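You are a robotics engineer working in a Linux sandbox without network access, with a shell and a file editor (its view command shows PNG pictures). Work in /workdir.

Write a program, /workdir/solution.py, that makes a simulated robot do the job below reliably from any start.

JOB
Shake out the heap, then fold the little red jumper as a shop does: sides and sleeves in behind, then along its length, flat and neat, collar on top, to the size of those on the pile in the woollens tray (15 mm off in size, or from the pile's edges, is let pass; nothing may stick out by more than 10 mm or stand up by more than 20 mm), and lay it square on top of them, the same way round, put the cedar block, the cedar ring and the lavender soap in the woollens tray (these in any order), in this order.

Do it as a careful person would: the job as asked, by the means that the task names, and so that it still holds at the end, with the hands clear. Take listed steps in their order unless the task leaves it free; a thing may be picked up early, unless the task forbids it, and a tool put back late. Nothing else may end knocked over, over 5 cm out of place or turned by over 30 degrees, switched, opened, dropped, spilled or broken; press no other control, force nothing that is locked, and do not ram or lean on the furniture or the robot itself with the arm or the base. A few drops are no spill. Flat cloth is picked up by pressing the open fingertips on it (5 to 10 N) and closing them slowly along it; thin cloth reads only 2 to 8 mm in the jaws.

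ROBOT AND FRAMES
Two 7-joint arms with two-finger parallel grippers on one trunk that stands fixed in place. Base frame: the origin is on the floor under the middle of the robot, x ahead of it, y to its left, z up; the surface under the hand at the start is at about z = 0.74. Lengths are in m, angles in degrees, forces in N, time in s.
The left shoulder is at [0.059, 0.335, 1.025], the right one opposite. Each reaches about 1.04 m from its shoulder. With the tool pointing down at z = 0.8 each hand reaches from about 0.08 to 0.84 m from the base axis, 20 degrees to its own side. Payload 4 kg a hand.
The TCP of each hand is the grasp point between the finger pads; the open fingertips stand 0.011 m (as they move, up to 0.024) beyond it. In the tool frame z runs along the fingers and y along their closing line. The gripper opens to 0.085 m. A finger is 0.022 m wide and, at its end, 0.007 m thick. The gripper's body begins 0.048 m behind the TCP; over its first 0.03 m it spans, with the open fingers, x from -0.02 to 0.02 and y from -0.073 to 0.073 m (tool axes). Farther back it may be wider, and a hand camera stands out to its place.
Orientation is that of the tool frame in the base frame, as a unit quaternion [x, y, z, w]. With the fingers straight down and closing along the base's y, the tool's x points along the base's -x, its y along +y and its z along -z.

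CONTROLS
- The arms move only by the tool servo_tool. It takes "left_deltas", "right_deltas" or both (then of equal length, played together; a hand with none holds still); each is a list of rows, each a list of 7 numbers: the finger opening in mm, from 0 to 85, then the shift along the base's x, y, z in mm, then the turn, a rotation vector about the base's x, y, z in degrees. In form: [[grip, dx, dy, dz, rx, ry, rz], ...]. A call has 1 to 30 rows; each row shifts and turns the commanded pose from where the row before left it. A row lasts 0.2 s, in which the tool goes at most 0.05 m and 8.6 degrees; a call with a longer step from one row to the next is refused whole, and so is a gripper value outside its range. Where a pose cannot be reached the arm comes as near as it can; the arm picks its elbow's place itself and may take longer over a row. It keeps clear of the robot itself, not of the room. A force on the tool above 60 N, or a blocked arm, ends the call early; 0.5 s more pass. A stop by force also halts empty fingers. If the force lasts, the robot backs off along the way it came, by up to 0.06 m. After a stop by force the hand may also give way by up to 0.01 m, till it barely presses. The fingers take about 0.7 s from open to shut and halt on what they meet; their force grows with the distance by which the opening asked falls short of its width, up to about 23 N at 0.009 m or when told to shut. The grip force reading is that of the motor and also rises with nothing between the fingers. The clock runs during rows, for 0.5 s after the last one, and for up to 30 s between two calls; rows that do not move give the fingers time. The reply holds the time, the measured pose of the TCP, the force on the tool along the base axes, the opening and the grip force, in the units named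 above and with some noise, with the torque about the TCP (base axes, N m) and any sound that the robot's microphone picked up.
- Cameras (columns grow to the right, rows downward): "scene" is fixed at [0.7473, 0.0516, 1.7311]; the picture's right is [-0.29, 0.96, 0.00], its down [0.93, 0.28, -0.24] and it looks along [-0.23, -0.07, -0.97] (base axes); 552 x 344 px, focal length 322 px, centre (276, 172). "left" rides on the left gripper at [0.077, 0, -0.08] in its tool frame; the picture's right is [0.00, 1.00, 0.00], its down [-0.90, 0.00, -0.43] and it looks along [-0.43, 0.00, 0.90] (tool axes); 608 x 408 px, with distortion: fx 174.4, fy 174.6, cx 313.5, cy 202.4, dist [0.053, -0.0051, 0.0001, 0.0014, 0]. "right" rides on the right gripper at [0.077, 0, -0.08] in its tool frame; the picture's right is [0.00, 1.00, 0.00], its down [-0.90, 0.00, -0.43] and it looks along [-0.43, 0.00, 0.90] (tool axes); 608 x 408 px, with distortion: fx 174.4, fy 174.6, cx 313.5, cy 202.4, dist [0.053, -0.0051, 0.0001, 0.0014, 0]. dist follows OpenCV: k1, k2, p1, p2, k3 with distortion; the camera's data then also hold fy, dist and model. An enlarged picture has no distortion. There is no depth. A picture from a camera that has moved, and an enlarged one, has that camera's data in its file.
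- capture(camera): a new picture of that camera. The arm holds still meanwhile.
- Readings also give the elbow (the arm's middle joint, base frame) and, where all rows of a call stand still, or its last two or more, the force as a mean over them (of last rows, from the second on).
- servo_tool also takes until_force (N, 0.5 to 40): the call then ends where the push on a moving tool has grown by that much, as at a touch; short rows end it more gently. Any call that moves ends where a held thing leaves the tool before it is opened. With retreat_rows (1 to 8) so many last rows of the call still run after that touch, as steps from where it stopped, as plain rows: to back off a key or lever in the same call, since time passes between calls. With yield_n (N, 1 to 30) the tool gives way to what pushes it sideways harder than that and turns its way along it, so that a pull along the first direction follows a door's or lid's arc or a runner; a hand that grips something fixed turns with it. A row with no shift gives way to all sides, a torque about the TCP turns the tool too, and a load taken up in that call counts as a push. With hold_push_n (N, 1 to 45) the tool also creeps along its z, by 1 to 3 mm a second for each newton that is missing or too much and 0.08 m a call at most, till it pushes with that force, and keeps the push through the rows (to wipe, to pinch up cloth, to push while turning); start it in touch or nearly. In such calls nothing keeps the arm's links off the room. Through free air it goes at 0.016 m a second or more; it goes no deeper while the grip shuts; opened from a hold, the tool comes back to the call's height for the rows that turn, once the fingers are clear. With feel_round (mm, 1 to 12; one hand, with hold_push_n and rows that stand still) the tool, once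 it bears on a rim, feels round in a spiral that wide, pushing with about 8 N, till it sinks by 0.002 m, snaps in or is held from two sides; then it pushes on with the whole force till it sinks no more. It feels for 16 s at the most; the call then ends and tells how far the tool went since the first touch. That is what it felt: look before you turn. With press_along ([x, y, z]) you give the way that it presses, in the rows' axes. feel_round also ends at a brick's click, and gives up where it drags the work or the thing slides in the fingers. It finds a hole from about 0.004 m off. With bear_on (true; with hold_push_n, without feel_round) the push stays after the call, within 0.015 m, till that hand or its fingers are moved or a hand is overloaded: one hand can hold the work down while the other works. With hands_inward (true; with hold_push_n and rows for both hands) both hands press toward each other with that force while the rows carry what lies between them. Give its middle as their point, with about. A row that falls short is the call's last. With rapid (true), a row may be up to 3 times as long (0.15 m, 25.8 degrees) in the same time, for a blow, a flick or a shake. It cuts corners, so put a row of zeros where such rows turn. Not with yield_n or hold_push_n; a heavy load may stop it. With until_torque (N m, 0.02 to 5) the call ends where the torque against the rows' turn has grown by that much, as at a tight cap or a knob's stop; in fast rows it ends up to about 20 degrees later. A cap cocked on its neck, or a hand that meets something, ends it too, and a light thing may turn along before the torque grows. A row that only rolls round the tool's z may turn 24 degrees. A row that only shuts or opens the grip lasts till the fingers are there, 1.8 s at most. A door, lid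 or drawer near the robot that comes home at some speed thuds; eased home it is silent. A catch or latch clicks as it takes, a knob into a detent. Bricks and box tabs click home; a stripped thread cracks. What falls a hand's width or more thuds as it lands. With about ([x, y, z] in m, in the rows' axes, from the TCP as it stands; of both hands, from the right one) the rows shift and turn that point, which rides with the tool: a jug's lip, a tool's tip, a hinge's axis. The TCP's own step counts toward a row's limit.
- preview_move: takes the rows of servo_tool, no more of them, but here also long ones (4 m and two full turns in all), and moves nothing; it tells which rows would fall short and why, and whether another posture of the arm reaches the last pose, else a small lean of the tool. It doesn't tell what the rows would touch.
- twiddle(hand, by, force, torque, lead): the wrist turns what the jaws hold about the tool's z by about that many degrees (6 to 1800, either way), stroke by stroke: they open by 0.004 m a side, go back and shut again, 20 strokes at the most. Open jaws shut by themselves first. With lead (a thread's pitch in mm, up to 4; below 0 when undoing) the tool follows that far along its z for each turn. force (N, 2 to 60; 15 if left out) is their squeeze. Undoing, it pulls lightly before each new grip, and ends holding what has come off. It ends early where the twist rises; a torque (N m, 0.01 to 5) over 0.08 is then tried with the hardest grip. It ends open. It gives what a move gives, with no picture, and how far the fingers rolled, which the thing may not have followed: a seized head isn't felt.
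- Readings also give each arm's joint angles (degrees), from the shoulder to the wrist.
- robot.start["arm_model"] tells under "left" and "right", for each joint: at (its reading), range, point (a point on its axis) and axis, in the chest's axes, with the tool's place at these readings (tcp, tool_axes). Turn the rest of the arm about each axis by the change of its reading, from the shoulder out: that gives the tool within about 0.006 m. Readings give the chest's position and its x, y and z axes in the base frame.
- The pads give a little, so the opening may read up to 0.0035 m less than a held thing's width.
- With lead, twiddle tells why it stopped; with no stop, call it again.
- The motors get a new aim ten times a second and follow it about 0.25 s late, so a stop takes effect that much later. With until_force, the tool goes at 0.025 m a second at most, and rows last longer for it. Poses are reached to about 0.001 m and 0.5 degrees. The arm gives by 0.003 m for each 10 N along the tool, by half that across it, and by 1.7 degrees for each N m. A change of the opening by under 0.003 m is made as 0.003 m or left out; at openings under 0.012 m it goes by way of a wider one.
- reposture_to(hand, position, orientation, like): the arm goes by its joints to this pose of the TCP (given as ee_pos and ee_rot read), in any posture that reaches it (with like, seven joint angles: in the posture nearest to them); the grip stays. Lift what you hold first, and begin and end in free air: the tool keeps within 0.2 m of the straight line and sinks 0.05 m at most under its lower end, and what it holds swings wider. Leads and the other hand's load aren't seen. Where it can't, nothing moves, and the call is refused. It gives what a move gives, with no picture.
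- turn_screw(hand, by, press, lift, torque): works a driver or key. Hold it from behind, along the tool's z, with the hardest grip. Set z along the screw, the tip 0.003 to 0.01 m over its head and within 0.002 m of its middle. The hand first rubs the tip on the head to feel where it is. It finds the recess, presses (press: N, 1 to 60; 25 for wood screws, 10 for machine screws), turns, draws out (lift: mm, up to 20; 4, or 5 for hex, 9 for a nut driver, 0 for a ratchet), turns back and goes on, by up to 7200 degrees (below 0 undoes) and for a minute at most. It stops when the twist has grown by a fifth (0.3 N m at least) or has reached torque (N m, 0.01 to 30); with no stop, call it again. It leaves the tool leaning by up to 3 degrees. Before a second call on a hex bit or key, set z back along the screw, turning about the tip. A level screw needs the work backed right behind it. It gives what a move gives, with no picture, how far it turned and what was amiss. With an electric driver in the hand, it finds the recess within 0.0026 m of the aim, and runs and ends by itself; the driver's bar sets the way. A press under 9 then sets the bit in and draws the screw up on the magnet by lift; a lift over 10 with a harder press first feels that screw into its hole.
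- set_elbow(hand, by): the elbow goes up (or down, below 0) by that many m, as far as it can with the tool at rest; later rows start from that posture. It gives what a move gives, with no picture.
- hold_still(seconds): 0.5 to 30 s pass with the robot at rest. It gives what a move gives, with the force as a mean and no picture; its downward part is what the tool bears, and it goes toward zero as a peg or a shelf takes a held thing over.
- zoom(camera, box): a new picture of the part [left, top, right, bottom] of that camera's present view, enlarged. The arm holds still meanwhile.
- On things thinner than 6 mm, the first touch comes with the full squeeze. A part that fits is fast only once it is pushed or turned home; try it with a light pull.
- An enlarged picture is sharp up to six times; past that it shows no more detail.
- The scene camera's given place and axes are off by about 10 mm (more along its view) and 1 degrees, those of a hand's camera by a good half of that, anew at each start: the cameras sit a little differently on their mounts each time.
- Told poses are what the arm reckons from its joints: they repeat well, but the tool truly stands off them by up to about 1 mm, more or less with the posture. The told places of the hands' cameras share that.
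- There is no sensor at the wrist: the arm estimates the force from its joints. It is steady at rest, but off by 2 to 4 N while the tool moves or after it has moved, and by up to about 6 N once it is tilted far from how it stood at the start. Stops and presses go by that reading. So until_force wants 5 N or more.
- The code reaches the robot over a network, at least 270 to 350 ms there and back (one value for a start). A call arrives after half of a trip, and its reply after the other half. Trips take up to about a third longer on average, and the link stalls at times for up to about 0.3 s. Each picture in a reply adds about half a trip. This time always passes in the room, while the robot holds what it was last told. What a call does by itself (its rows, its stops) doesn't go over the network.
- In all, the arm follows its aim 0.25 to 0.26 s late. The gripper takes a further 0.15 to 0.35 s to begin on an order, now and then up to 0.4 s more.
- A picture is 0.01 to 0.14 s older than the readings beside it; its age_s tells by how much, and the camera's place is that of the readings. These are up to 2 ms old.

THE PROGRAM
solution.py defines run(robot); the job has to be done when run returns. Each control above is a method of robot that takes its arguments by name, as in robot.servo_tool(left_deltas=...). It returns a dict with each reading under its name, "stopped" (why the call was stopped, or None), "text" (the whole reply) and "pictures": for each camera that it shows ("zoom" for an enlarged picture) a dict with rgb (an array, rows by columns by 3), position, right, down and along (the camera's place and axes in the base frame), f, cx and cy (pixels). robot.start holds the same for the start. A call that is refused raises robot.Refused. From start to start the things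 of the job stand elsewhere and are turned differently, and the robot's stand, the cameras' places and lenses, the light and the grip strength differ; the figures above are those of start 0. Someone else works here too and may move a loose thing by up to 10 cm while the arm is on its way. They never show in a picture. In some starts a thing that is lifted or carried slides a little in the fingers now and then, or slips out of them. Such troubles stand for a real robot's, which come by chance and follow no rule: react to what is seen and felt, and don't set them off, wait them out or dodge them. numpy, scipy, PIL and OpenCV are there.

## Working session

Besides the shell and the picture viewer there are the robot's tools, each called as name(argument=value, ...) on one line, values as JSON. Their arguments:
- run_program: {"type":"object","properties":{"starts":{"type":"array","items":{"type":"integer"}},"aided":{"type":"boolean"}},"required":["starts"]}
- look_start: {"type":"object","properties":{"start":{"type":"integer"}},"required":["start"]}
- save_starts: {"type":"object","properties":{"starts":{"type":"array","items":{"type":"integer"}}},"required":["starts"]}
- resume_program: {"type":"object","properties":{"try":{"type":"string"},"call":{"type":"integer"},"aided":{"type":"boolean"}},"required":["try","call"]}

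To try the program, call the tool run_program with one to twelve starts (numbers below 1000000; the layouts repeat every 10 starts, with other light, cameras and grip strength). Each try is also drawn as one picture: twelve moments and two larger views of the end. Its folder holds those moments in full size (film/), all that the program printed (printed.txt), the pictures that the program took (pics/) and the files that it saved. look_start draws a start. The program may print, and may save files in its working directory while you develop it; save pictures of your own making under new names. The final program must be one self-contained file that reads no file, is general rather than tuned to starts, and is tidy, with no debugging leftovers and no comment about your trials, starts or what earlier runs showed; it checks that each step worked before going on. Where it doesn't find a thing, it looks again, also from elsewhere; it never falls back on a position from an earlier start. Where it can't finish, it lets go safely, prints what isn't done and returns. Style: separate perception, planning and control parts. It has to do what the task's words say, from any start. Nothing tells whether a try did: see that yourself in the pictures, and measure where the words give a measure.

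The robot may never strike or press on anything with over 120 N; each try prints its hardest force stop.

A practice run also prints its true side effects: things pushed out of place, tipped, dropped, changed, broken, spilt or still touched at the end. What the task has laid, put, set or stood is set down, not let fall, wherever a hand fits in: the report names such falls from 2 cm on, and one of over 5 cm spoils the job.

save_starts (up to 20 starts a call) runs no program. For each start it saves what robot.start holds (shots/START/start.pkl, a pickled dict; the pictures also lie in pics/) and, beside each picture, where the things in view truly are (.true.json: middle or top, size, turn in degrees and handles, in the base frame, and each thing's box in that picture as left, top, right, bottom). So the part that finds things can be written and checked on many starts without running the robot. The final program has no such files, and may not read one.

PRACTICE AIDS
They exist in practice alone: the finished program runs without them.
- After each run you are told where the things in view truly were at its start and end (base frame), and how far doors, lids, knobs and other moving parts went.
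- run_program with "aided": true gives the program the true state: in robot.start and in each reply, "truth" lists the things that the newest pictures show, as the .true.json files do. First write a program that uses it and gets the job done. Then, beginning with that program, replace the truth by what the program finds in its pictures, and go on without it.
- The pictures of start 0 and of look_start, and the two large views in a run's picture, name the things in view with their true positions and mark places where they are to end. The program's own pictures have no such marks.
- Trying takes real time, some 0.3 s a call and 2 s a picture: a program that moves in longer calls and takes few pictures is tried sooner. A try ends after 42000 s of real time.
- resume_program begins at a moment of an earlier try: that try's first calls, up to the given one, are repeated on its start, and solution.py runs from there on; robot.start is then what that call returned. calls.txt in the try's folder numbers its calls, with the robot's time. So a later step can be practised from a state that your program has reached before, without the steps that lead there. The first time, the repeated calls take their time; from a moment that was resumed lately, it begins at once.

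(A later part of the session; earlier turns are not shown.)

```bash
cd /workdir; cat > dev/lib0.py <<'EOF'
import time, pickle
import numpy as np, cv2
from scipy.spatial.transform import Rotation as Rot

DOWN = Rot.from_quat([0, 1, 0, 0])
def tool(yaw=0, tilt=0, tilt_dir=0):
    """fingers down, turned by yaw; fingers lean by tilt toward the azimuth tilt_dir"""
    a = np.radians(tilt_dir)
    ax = np.array([np.sin(a), -np.cos(a), 0])
    return Rot.from_rotvec(ax*np.radians(tilt)) * Rot.from_euler('z', yaw, degrees=True) * DOWN

class R:
    def __init__(s, robot):
        s.r = robot; s.last = robot.start
        s.grip = {h: (85.0 if robot.start[h+'_width']>0.08 else (0.0 if robot.start[h+'_width']<0.015 else robot.start[h+'_width']*1000)) for h in ('left','right')}
        s.t0=time.time(); s.n=0
    def pos(s,h): return np.array(s.last[h+'_ee_pos'])
    def rot(s,h): return Rot.from_quat(s.last[h+'_ee_rot'])
    def call(s, name, **kw):
        t=time.time()
        out = getattr(s.r,name)(**kw); s.n+=1
        if 'left_ee_pos' in out: s.last = out
        L=s.last
        print(f"[{s.n}] {name} real {time.time()-t:.1f}s sim {L['time_s']} L{L['left_ee_pos']} w{L['left_width']} F{L['left_wrist_force']} R{L['right_ee_pos']} w{L['right_width']} F{L['right_wrist_force']} stop={out.get('stopped')} pics={list(out.get('pictures',{}))}", flush=True)
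        return out
    def path(s, paths, step=0.04, turn=8.0, **kw):
        """paths: hand -> list of (pos, rot)"""
        hands=list(paths); n=len(paths[hands[0]])
        rows={h:[] for h in hands}; cur={h:(s.pos(h),s.rot(h)) for h in hands}
        for i in range(n):
            seg={}
            k=1
            for h in hands:
                p,r=paths[h][i]; p=np.array(p,float) if p is not None else cur[h][0]; r=r if r is not None else cur[h][1]
                d=p-cur[h][0]; w=(r*cur[h][1].inv()).as_rotvec(degrees=True)
                k=max(k,int(np.ceil(np.linalg.norm(d)/step)),int(np.ceil(np.linalg.norm(w)/turn)))
                seg[h]=(d,w); cur[h]=(p,r)
            for h in hands:
                d,w=seg[h]
                rows[h]+=[[s.grip[h],*(d*1000/k).tolist(),*(w/k).tolist()]]*k
        return s.rows(rows,**kw)
    def rows(s,rows,**kw):
        n=len(next(iter(rows.values())))
        for i in range(0,n,30):
            out=s.call('servo_tool',**{h+'_deltas':v[i:i+30] for h,v in rows.items()},**kw)
            if out['stopped']: break
        return out
    def move(s,h,p,r=None,**kw): return s.path({h:[(p,r)]},**kw)
    def setgrip(s,h,g,n=1,**kw):
        g0=s.grip[h]; s.grip[h]=g
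        return s.rows({h:[[g0+(g-g0)*(i+1)/n,0,0,0,0,0,0] for i in range(n)]},**kw)
    def cap(s,c):
        o=s.call('capture',camera=c); s.truth(o); return o['pictures'][c]
    def truth(s,o):
        if o.get('truth'):
            T=o['truth']; T=T['things'] if isinstance(T,dict) else T
            for t in T:
                if 'red' in t['name']: print('   TRUTH',t)
    def zoom(s,c,box):
        o=s.call('zoom',camera=c,box=[int(b) for b in box]); return o['pictures']['zoom']
def project(cam,P):
    d=np.atleast_2d(P)-cam['position']
    x=d@cam['right']/(d@cam['along']); y=d@cam['down']/(d@cam['along'])
    if 'dist' in cam and cam['dist'] is not None:
        k1,k2,p1,p2,k3=cam['dist']; r2=x*x+y*y; g=1+k1*r2+k2*r2*r2+k3*r2**3
        x,y=x*g+2*p1*x*y+p2*(r2+2*x*x), y*g+p1*(r2+2*y*y)+2*p2*x*y
    return np.c_[cam['cx']+cam['f']*x, cam['cy']+cam.get('fy',cam['f'])*y]
def boxof(cam,P,r):
    u=project(cam,P)[0]; k=cam['f']*r/np.linalg.norm(np.array(P)-cam['position'])
    return [u[0]-k*1.3,u[1]-k,u[0]+k*1.3,u[1]+k]
EOF
cat > dev/e1.py <<'EOF'
def run(robot):
    r=R(robot)
    print([a for a in dir(robot) if not a.startswith('_')])
    sc=robot.start['pictures']['scene']
    o=r.move('right',[0.46,-0.55,1.05])
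    print(o['text'])
    z=r.zoom('scene',boxof(sc,[0.47,-0.31,0.76],0.14)); print({k:(v.shape if k=='rgb' else v) for k,v in z.items()})
    r.zoom('scene',boxof(sc,[0.43,0.05,0.78],0.16))
    r.move('right',[0.47,-0.31,1.0])
    z=r.zoom('right',[200,60,420,230]); print({k:(v.shape if k=='rgb' else v) for k,v in z.items()})
    r.move('right',[0.47,-0.31,0.79])
    r.setgrip('right',0)
    r.move('right',[0.45,-0.35,1.35])
    r.cap('scene')
    r.move('left',[0.45,0.1,1.05],tool(-90,50,-90))
    r.cap('left')
EOF
cat dev/lib0.py dev/e1.py > solution.py
```

```text
(no output)
```

run_program(starts=[0], aided=true)

```text
start 0: the program ran to its end; ended at 21 s after 11 calls; force stops 0; side effects: jumper is still touched; picture: runs/002_start0/film.png
truly, at the start (base frame, m): little red jumper middle [0.471, -0.312, 0.764], its own corners (two of the hem, then the upper outer ends) [[0.484, -0.216, 0.745], [0.559, -0.398, 0.743], [0.496, -0.355, 0.748], [0.416, -0.318, 0.743]], the middle of its top edge [0.537, -0.288, 0.741], 20% lying open; cedar block middle [0.666, 0.179, 0.75], turned -82.0 degrees; woollens tray top [0.415, 0.075, 0.745], turned -88.0 degrees; cedar ring middle [0.631, -0.098, 0.748], turned 74.0 degrees; lavender soap middle [0.717, -0.227, 0.75], turned -65.0 degrees; folded jumper middle [0.435, 0.045, 0.783], turned -87.0 degrees; folded jumper middle [0.439, 0.053, 0.758], turned -90.0 degrees; woollens tray middle [0.415, 0.075, 0.751], turned -88.0 degrees
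truly, at the end (base frame, m): little red jumper middle [0.445, -0.332, 1.135], its own corners (two of the hem, then the upper outer ends) [[0.386, -0.264, 0.888], [0.524, -0.301, 0.981], [0.474, -0.373, 1.194], [0.407, -0.373, 1.076]], the middle of its top edge [0.476, -0.303, 1.124], 11% lying open; cedar block middle [0.666, 0.179, 0.75], turned -82.0 degrees; woollens tray top [0.415, 0.075, 0.745], turned -88.0 degrees; cedar ring middle [0.631, -0.098, 0.748], turned 74.0 degrees; lavender soap middle [0.717, -0.227, 0.75], turned -65.0 degrees; folded jumper middle [0.435, 0.045, 0.783], turned -87.0 degrees; folded jumper middle [0.439, 0.053, 0.758], turned -90.0 degrees; woollens tray middle [0.415, 0.075, 0.751], turned -88.0 degrees
'cx': 618.0, 'cy': 331.7, 'age_s': 0.108, 'rgb': (344, 552, 3)}
[3] zoom real 1.7s sim 2.5 L[0.4858, 0.2434, 1.0751] w0.0851 F[-2.0, -0.7, -0.6] R[0.4594, -0.5506, 1.0506] w0.0851 F[-0.7, 0.0, -1.0] stop=None pics=['zoom']
[4] servo_tool real 4.6s sim 5.7 L[0.4858, 0.2433, 1.0752] w0.0851 F[-1.7, -0.4, -0.6] R[0.4698, -0.3095, 0.9995] w0.0851 F[-0.1, -2.3, 0.0] stop=None pics=[]
[5] zoom real 2.2s sim 5.7 L[0.4858, 0.2433, 1.0752] w0.0851 F[-1.7, -0.4, -0.6] R[0.4698, -0.3095, 0.9995] w0.0851 F[-0.1, -2.3, 0.0] stop=None pics=['zoom']
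{'position': array([ 0.3924, -0.3089,  1.0798]), 'right': array([ 0.0017,  1.    , -0.0016]), 'down': array([ 9.031e-01, -8.000e-04,  4.295e-01]), 'along': array([ 0.4295, -0.0021, -0.9031]), 'f': 431.7, 'cx': 312.8, 'cy': 341.4, 'age_s': 0.049, 'rgb': (410, 608, 3)}
[6] servo_tool real 20.5s sim 8.4 L[0.4858, 0.2434, 1.0752] w0.0851 F[-2.3, -0.9, -1.1] R[0.4697, -0.3097, 0.7903] w0.0851 F[0.4, -0.1, 1.5] stop=None pics=[]
[7] servo_tool real 83.6s sim 11.4 L[0.4858, 0.2433, 1.0751] w0.0851 F[-2.4, -0.8, -1.2] R[0.4698, -0.3097, 0.7908] w0.0109 F[0.1, -1.1, 0.3] stop=None pics=[]
[8] servo_tool real 106.2s sim 15.4 L[0.4859, 0.2433, 1.0751] w0.0851 F[-2.3, -0.6, -0.7] R[0.4536, -0.3436, 1.2589] w0.0109 F[-0.3, 0.8, -2.6] stop=None pics=[]
[9] capture real 9.8s sim 15.4 L[0.4859, 0.2433, 1.0751] w0.0851 F[-2.3, -0.6, -0.7] R[0.4536, -0.3436, 1.2589] w0.0109 F[-0.3, 0.8, -2.6] stop=None pics=['scene']
   TRUTH {'name': 'little red jumper', 'centre': [0.445, -0.332, 1.135], 'corners': [[0.375, -0.395, 1.109], [0.491, -0.374, 1.237], [0.528, -0.304, 0.98], [0.385, -0.265, 0.888]], 'top_z': 1.279, 'own_corners': [[0.389, -0.264, 0.888], [0.525, -0.301, 0.981], [0.474, -0.373, 1.195], [0.407, -0.373, 1.076]], 'lies_open': 0.11, 'neck': [0.476, -0.303, 1.124]}
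[10] servo_tool real 118.0s sim 20.1 L[0.4497, 0.1014, 1.0506] w0.0851 F[-2.7, 0.7, -3.0] R[0.4537, -0.344, 1.2585] w0.0109 F[0.8, -1.0, -1.2] stop=None pics=[]
[11] capture real 12.5s sim 20.1 L[0.4497, 0.1014, 1.0506] w0.0851 F[-2.7, 0.7, -3.0] R[0.4537, -0.344, 1.2585] w0.0109 F[0.8, -1.0, -1.2] stop=None pics=['left']
   TRUTH {'name': 'little red jumper', 'centre': [0.445, -0.332, 1.135], 'corners': [[0.376, -0.395, 1.108], [0.491, -0.374, 1.237], [0.526, -0.305, 0.98], [0.383, -0.265, 0.888]], 'top_z': 1.279, 'own_corners': [[0.386, -0.264, 0.888], [0.524, -0.302, 0.981], [0.474, -0.373, 1.194], [0.407, -0.373, 1.076]], 'lies_open': 0.11, 'neck': [0.476, -0.303, 1.124]}
```

```bash
cd /workdir; ls -R runs/002_start0; cat runs/002_start0/calls.txt; head -c 2500 runs/002_start0/printed.txt; which gcc g++ cc clang tcc rustc go as ld; pip list 2>/dev/null; lscpu | head -30
```

```text
runs/002_start0:
calls.txt
film
film.png
pics
printed.txt
solution.py

runs/002_start0/film:
00_0s.png
01_0s.png
02_6s.png
03_6s.png
04_6s.png
05_11s.png
06_11s.png
07_16s.png
08_16s.png
09_16s.png
10_21s.png
11_21s.png

runs/002_start0/pics:
000_left.json
000_left.png
000_right.json
000_right.png
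000_scene.json
000_scene.png
002_zoom.json
002_zoom.png
003_zoom.json
003_zoom.png
006_zoom.json
006_zoom.png
011_scene.json
011_scene.png
013_left.json
013_left.png
1 2.5 s servo_tool
2 2.8 s zoom
3 3.3 s zoom
4 5.7 s servo_tool
5 6.0 s zoom
6 8.4 s servo_tool
7 11.4 s servo_tool
8 15.4 s servo_tool
9 15.7 s capture
10 20.1 s servo_tool
11 20.4 s capture
['Refused', 'start']
[1] servo_tool real 5.5s sim 2.5 L[0.4858, 0.2434, 1.0751] w0.0851 F[-2.0, -0.7, -0.6] R[0.4594, -0.5506, 1.0506] w0.0851 F[-0.7, 0.0, -1.0] stop=None pics=[]
time_s: 2.5
left_ee_pos: [0.4858, 0.2434, 1.0751]
left_ee_rot: [-0.001, 1.0, 0.0, 0.0]
left_wrist_force: [-2.0, -0.7, -0.6]
left_wrist_torque: [0.13, -0.25, -0.13]
left_width: 0.0851
left_finger_force: 0.2
left_joint angles: [-8.5, 19.5, -28.7, 80.0, 9.3, 82.9, 159.9]
left_elbow: [0.195, 0.3561, 1.4231]
right_ee_pos: [0.4594, -0.5506, 1.0506]
right_ee_rot: [0.0, 1.0, 0.003, 0.001]
right_wrist_force: [-0.7, 0.0, -1.0]
right_wrist_torque: [0.24, 0.0, 0.03]
right_width: 0.0851
right_finger_force: 0.0
right_joint angles: [-69.5, 43.3, -83.2, 78.6, 42.7, 93.5, 172.2]
right_elbow: [0.1491, -0.6, 1.336]
right joints allow a turn about the tool's z of: [360.0, -20.0]
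chest position: [0.0001, 0.0002, 1.0248]
chest axes: [[1.0, -0.0001, 0.0], [0.0001, 1.0, 0.0], [0.0, 0.0, 1.0]]
[2] zoom real 1.5s sim 2.5 L[0.4858, 0.2434, 1.0751] w0.0851 F[-2.0, -0.7, -0.6] R[0.4594, -0.5506, 1.0506] w0.0851 F[-0.7, 0.0, -1.0] stop=None pics=['zoom']
{'position': array([0.7473, 0.0516, 1.7311]), 'right': array([-0.2866,  0.958 ,  0.    ]), 'down': array([ 0.9297,  0.2782, -0.2413]), 'along': array([-0.2312, -0.0692, -0.9704]), 'f': 1318.8, 'cx': 618.0, 'cy': 331.7, 'age_s': 0.108, 'rgb': (344, 552, 3)}
[3] zoom real 1.7s sim 2.5 L[0.4858, 0.2434, 1.0751] w0.0851 F[-2.0, -0.7, -0.6] R[0.4594, -0.5506, 1.0506] w0.0851 F[-0.7, 0.0, -1.0] stop=None pics=['zoom']
[4] servo_tool real 4.6s sim 5.7 L[0.4858, 0.2433, 1.0752] w0.0851 F[-1.7, -0.4, -0.6] R[0.4698, -0.3095, 0.9995] w0.0851 F[-0.1, -2.3, 0.0] stop=None pics=[]
[5] zoom real 2.2s sim 5.7 L[0.4858, 0.2433, 1.0752] w0.0851 F[-1.7, -0.4, -0.6] R[0.4698, -0.3095, 0.9995] w0.0851 F[-0.1, -2.3, 0.0] stop=None pics=['zoom']
{'position': array([ 0.3924, -0.3089,  1.0798]), 'right': array([ 0.0017,  1.    , -0.0016]), 'down': array([ 9.031e-01, -8.000e-04,  4.295e-01]), 'along': array([ 0.4295, -0.0021, -0.9031]), 'f': 431.7, 'cx': 312.8, 'cy': 341.4, 'age_s': 0.049, 'rgb': (410, 608, 3)}
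[6] servo_tool real 20.5s sim 8.4 L[0.4858, 0.2434, 1.0752] w0.0851 F[-2.3, -0.9, -1.1] R[0.4697, -0.3097, 0.7903] w0.0851 F[0.4, -0.1, 1.5] stop=None pics=[]
[7] servo_tool real 83.6s sim 11.4 L[0.4858, 0.2433, 1.0751] w0.0851 F[-2.4, -0.8, -1.2] R[0.4698, -0.3097, 0.7908] w0.0109 F[0.1, -1.1, 0.3] stop=None pics=[]
[8] servo_tool real 106.2s sim 15.4 L[0.4859, 0.2433, 1.0751which: no gcc in (/usr/local/sbin:/usr/local/bin:/usr/sbin:/usr/bin:/sbin:/bin)
which: no g++ in (/usr/local/sbin:/usr/local/bin:/usr/sbin:/usr/bin:/sbin:/bin)
which: no cc in (/usr/local/sbin:/usr/local/bin:/usr/sbin:/usr/bin:/sbin:/bin)
which: no clang in (/usr/local/sbin:/usr/local/bin:/usr/sbin:/usr/bin:/sbin:/bin)
which: no tcc in (/usr/local/sbin:/usr/local/bin:/usr/sbin:/usr/bin:/sbin:/bin)
which: no rustc in (/usr/local/sbin:/usr/local/bin:/usr/sbin:/usr/bin:/sbin:/bin)
which: no go in (/usr/local/sbin:/usr/local/bin:/usr/sbin:/usr/bin:/sbin:/bin)
which: no as in (/usr/local/sbin:/usr/local/bin:/usr/sbin:/usr/bin:/sbin:/bin)
which: no ld in (/usr/local/sbin:/usr/local/bin:/usr/sbin:/usr/bin:/sbin:/bin)
bash: lscpu: command not found
```

View /workdir/runs/002_start0/film.png

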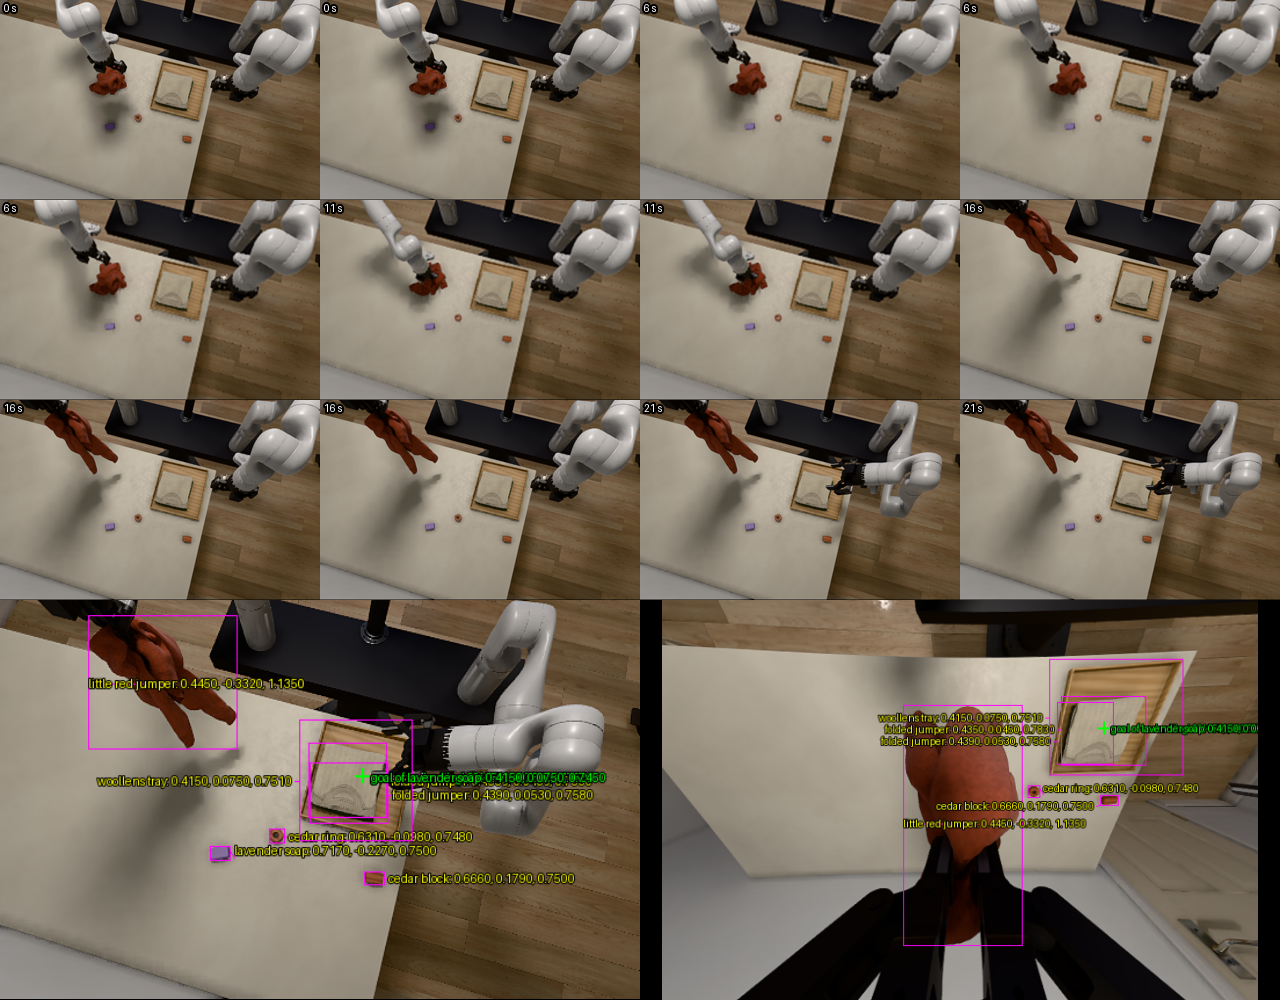

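View /workdir/dev/m.png

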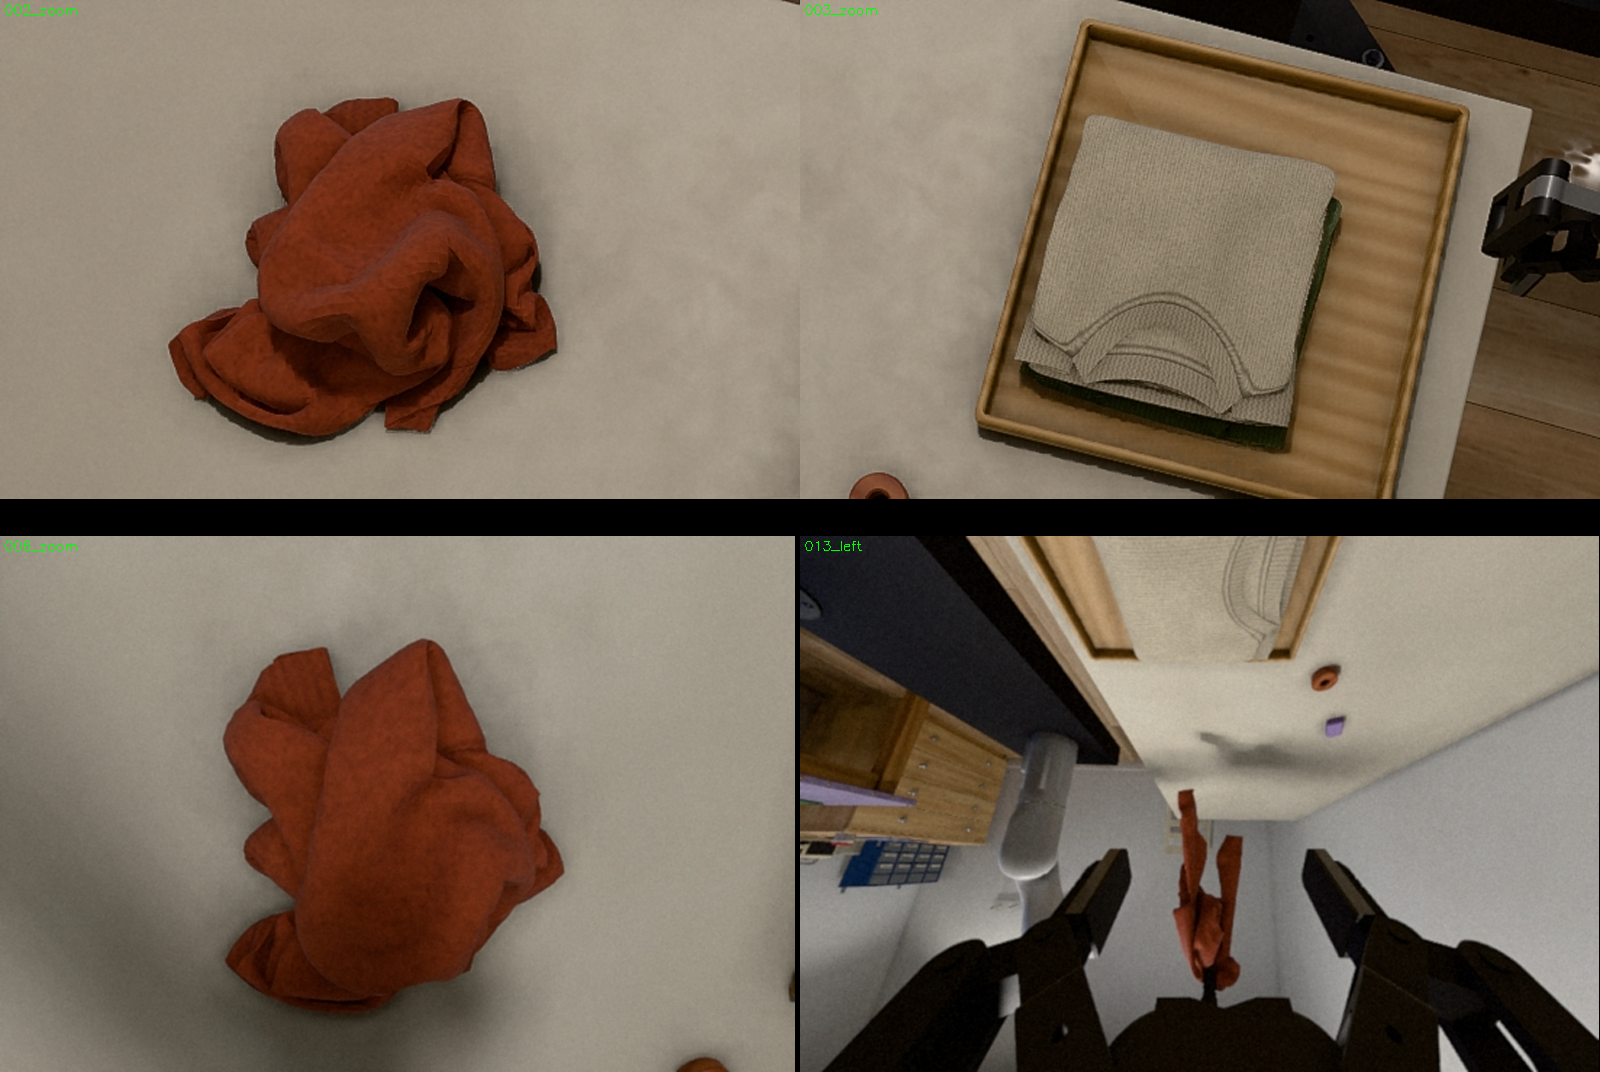

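```bash
cd /workdir; cat > dev/kin.py <<'EOF'
import numpy as np, pickle
from scipy.spatial.transform import Rotation as Rot
class Kin:
    def __init__(s,m,chest=(0,0,1.0248)):
        s.at=np.radians(m['at']); s.rng=np.radians(m['range']); s.p=np.array(m['point'])+chest; s.a=np.array(m['axis']); s.a/=np.linalg.norm(s.a,axis=1)[:,None]
        s.tcp=np.array(m['tcp'])+chest; s.R=np.array(m['tool_axes']).T
    def fk(s,q):
        R=np.eye(3); t=np.zeros(3); P=[];A=[]
        Rs=Rot.from_rotvec(s.a*(q-s.at)[:,None]).as_matrix()
        for i in range(7):
            P.append(R@s.p[i]+t); A.append(R@s.a[i])
            t=t+R@(s.p[i]-Rs[i]@s.p[i]); R=R@Rs[i]
        return R@s.tcp+t,R@s.R,np.array(P),np.array(A)
    def ik(s,p,r,q=None,it=100):
        q=s.at.copy() if q is None else q.copy(); Rm=r.as_matrix()
        for _ in range(it):
            x,R,P,A=s.fk(q); e=np.r_[p-x,0.3*Rot.from_matrix(Rm@R.T).as_rotvec()]
            if np.linalg.norm(e)<3e-4: break
            J=np.vstack([np.cross(A,x-P).T,0.3*A.T])
            dq=J.T@np.linalg.solve(J@J.T+1e-3*np.eye(6),e); dq*=min(1,0.3/np.abs(dq).max())
            q=np.clip(q+dq,s.rng[:,0],s.rng[:,1])
        return q,np.linalg.norm(e)
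S=pickle.load(open('/workdir/shots/0/start.pkl','rb'))
K={h:Kin(S['arm_model'][h]) for h in ('left','right')}
if __name__=='__main__':
    from lib0 import tool
    k=K['left']; print(np.linalg.norm(np.diff(k.p,axis=0),axis=1), np.linalg.norm(k.p[5]-k.p[3]),np.linalg.norm(k.p[3]-k.p[1]))
    sh=k.p[1]
    print('min tilt for left at z=.745');
    ys=np.arange(-0.1,-0.66,-0.05); print('     ',' '.join(f'{y:5.2f}' for y in ys))
    for x in np.arange(0.3,0.8,0.05):
        row=[]
        for y in ys:
            az=np.degrees(np.arctan2(y-sh[1],x-sh[0])); ok=-1
            for t in range(0,85,5):
                w=np.array([x,y,0.745])-tool(0,t,az).apply([0,0,0.3095])
                if np.linalg.norm(w-sh)<0.725: ok=t;break
            row.append(ok)
        print(f'{x:.2f} ',' '.join(f'{v:5d}' for v in row))
EOF
cd dev; python3 kin.py; python3 -c "import mujoco; print(mujoco.__version__)"; python3 - <<'EOF'
import pickle,numpy as np,cv2,sys
sys.path.insert(0,'/workdir/dev')
from lib0 import project
ims=[]
for i in (13,17):
    s=pickle.load(open(f'/workdir/shots/{i}/start.pkl','rb')); c=s['pictures']['scene']
    xs=np.arange(0.1,1.15,0.002); ys=np.arange(0.4,-1.3,-0.002)
    X,Y=np.meshgrid(xs[::-1],ys,indexing='ij'); u=project(c,np.c_[X.ravel(),Y.ravel(),np.full(X.size,.74)]).astype(np.float32)
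    im=cv2.remap(c['rgb'][:,:,::-1],u[:,0].reshape(X.shape),u[:,1].reshape(X.shape),1).copy()
    for x in np.arange(0.2,1.1,0.1): r=int((xs[-1]-x)/0.002); cv2.line(im,(0,r),(2000,r),(0,255,0),1); cv2.putText(im,f'{x:.1f}',(0,r),0,.4,(0,255,255))
    for y in np.arange(-1.2,0.4,0.1): r=int((0.4-y)/0.002); cv2.line(im,(r,0),(r,2000),(0,255,0),1); cv2.putText(im,f'{y:.1f}',(r,10),0,.4,(0,255,255))
    ims.append(im)
cv2.imwrite('/workdir/dev/m.png',np.hstack(ims))
EOF
```

```text
[0.12851183 0.21052318 0.21040233 0.20850005 0.10594215 0.16750012] 0.31441413772284477 0.4207433778445003
min tilt for left at z=.745
      -0.10 -0.15 -0.20 -0.25 -0.30 -0.35 -0.40 -0.45 -0.50 -0.55 -0.60 -0.65
0.30      0     0     0     0     0     5    10    20    30    40    55    -1
0.35      0     0     0     0     0     5    15    25    35    45    60    -1
0.40      0     0     0     0     0    10    20    30    40    50    75    -1
0.45      0     0     0     0     5    15    25    30    40    55    -1    -1
0.50      0     0     0     5    10    20    30    35    50    65    -1    -1
0.55      0     0     5    10    15    25    35    45    55    -1    -1    -1
0.60      0     5    10    15    25    30    40    50    75    -1    -1    -1
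0.65      5    10    15    25    30    40    50    65    -1    -1    -1    -1
0.70     10    15    25    30    40    45    60    -1    -1    -1    -1    -1
0.75     20    25    30    40    45    60    -1    -1    -1    -1    -1    -1
3.10.0
```

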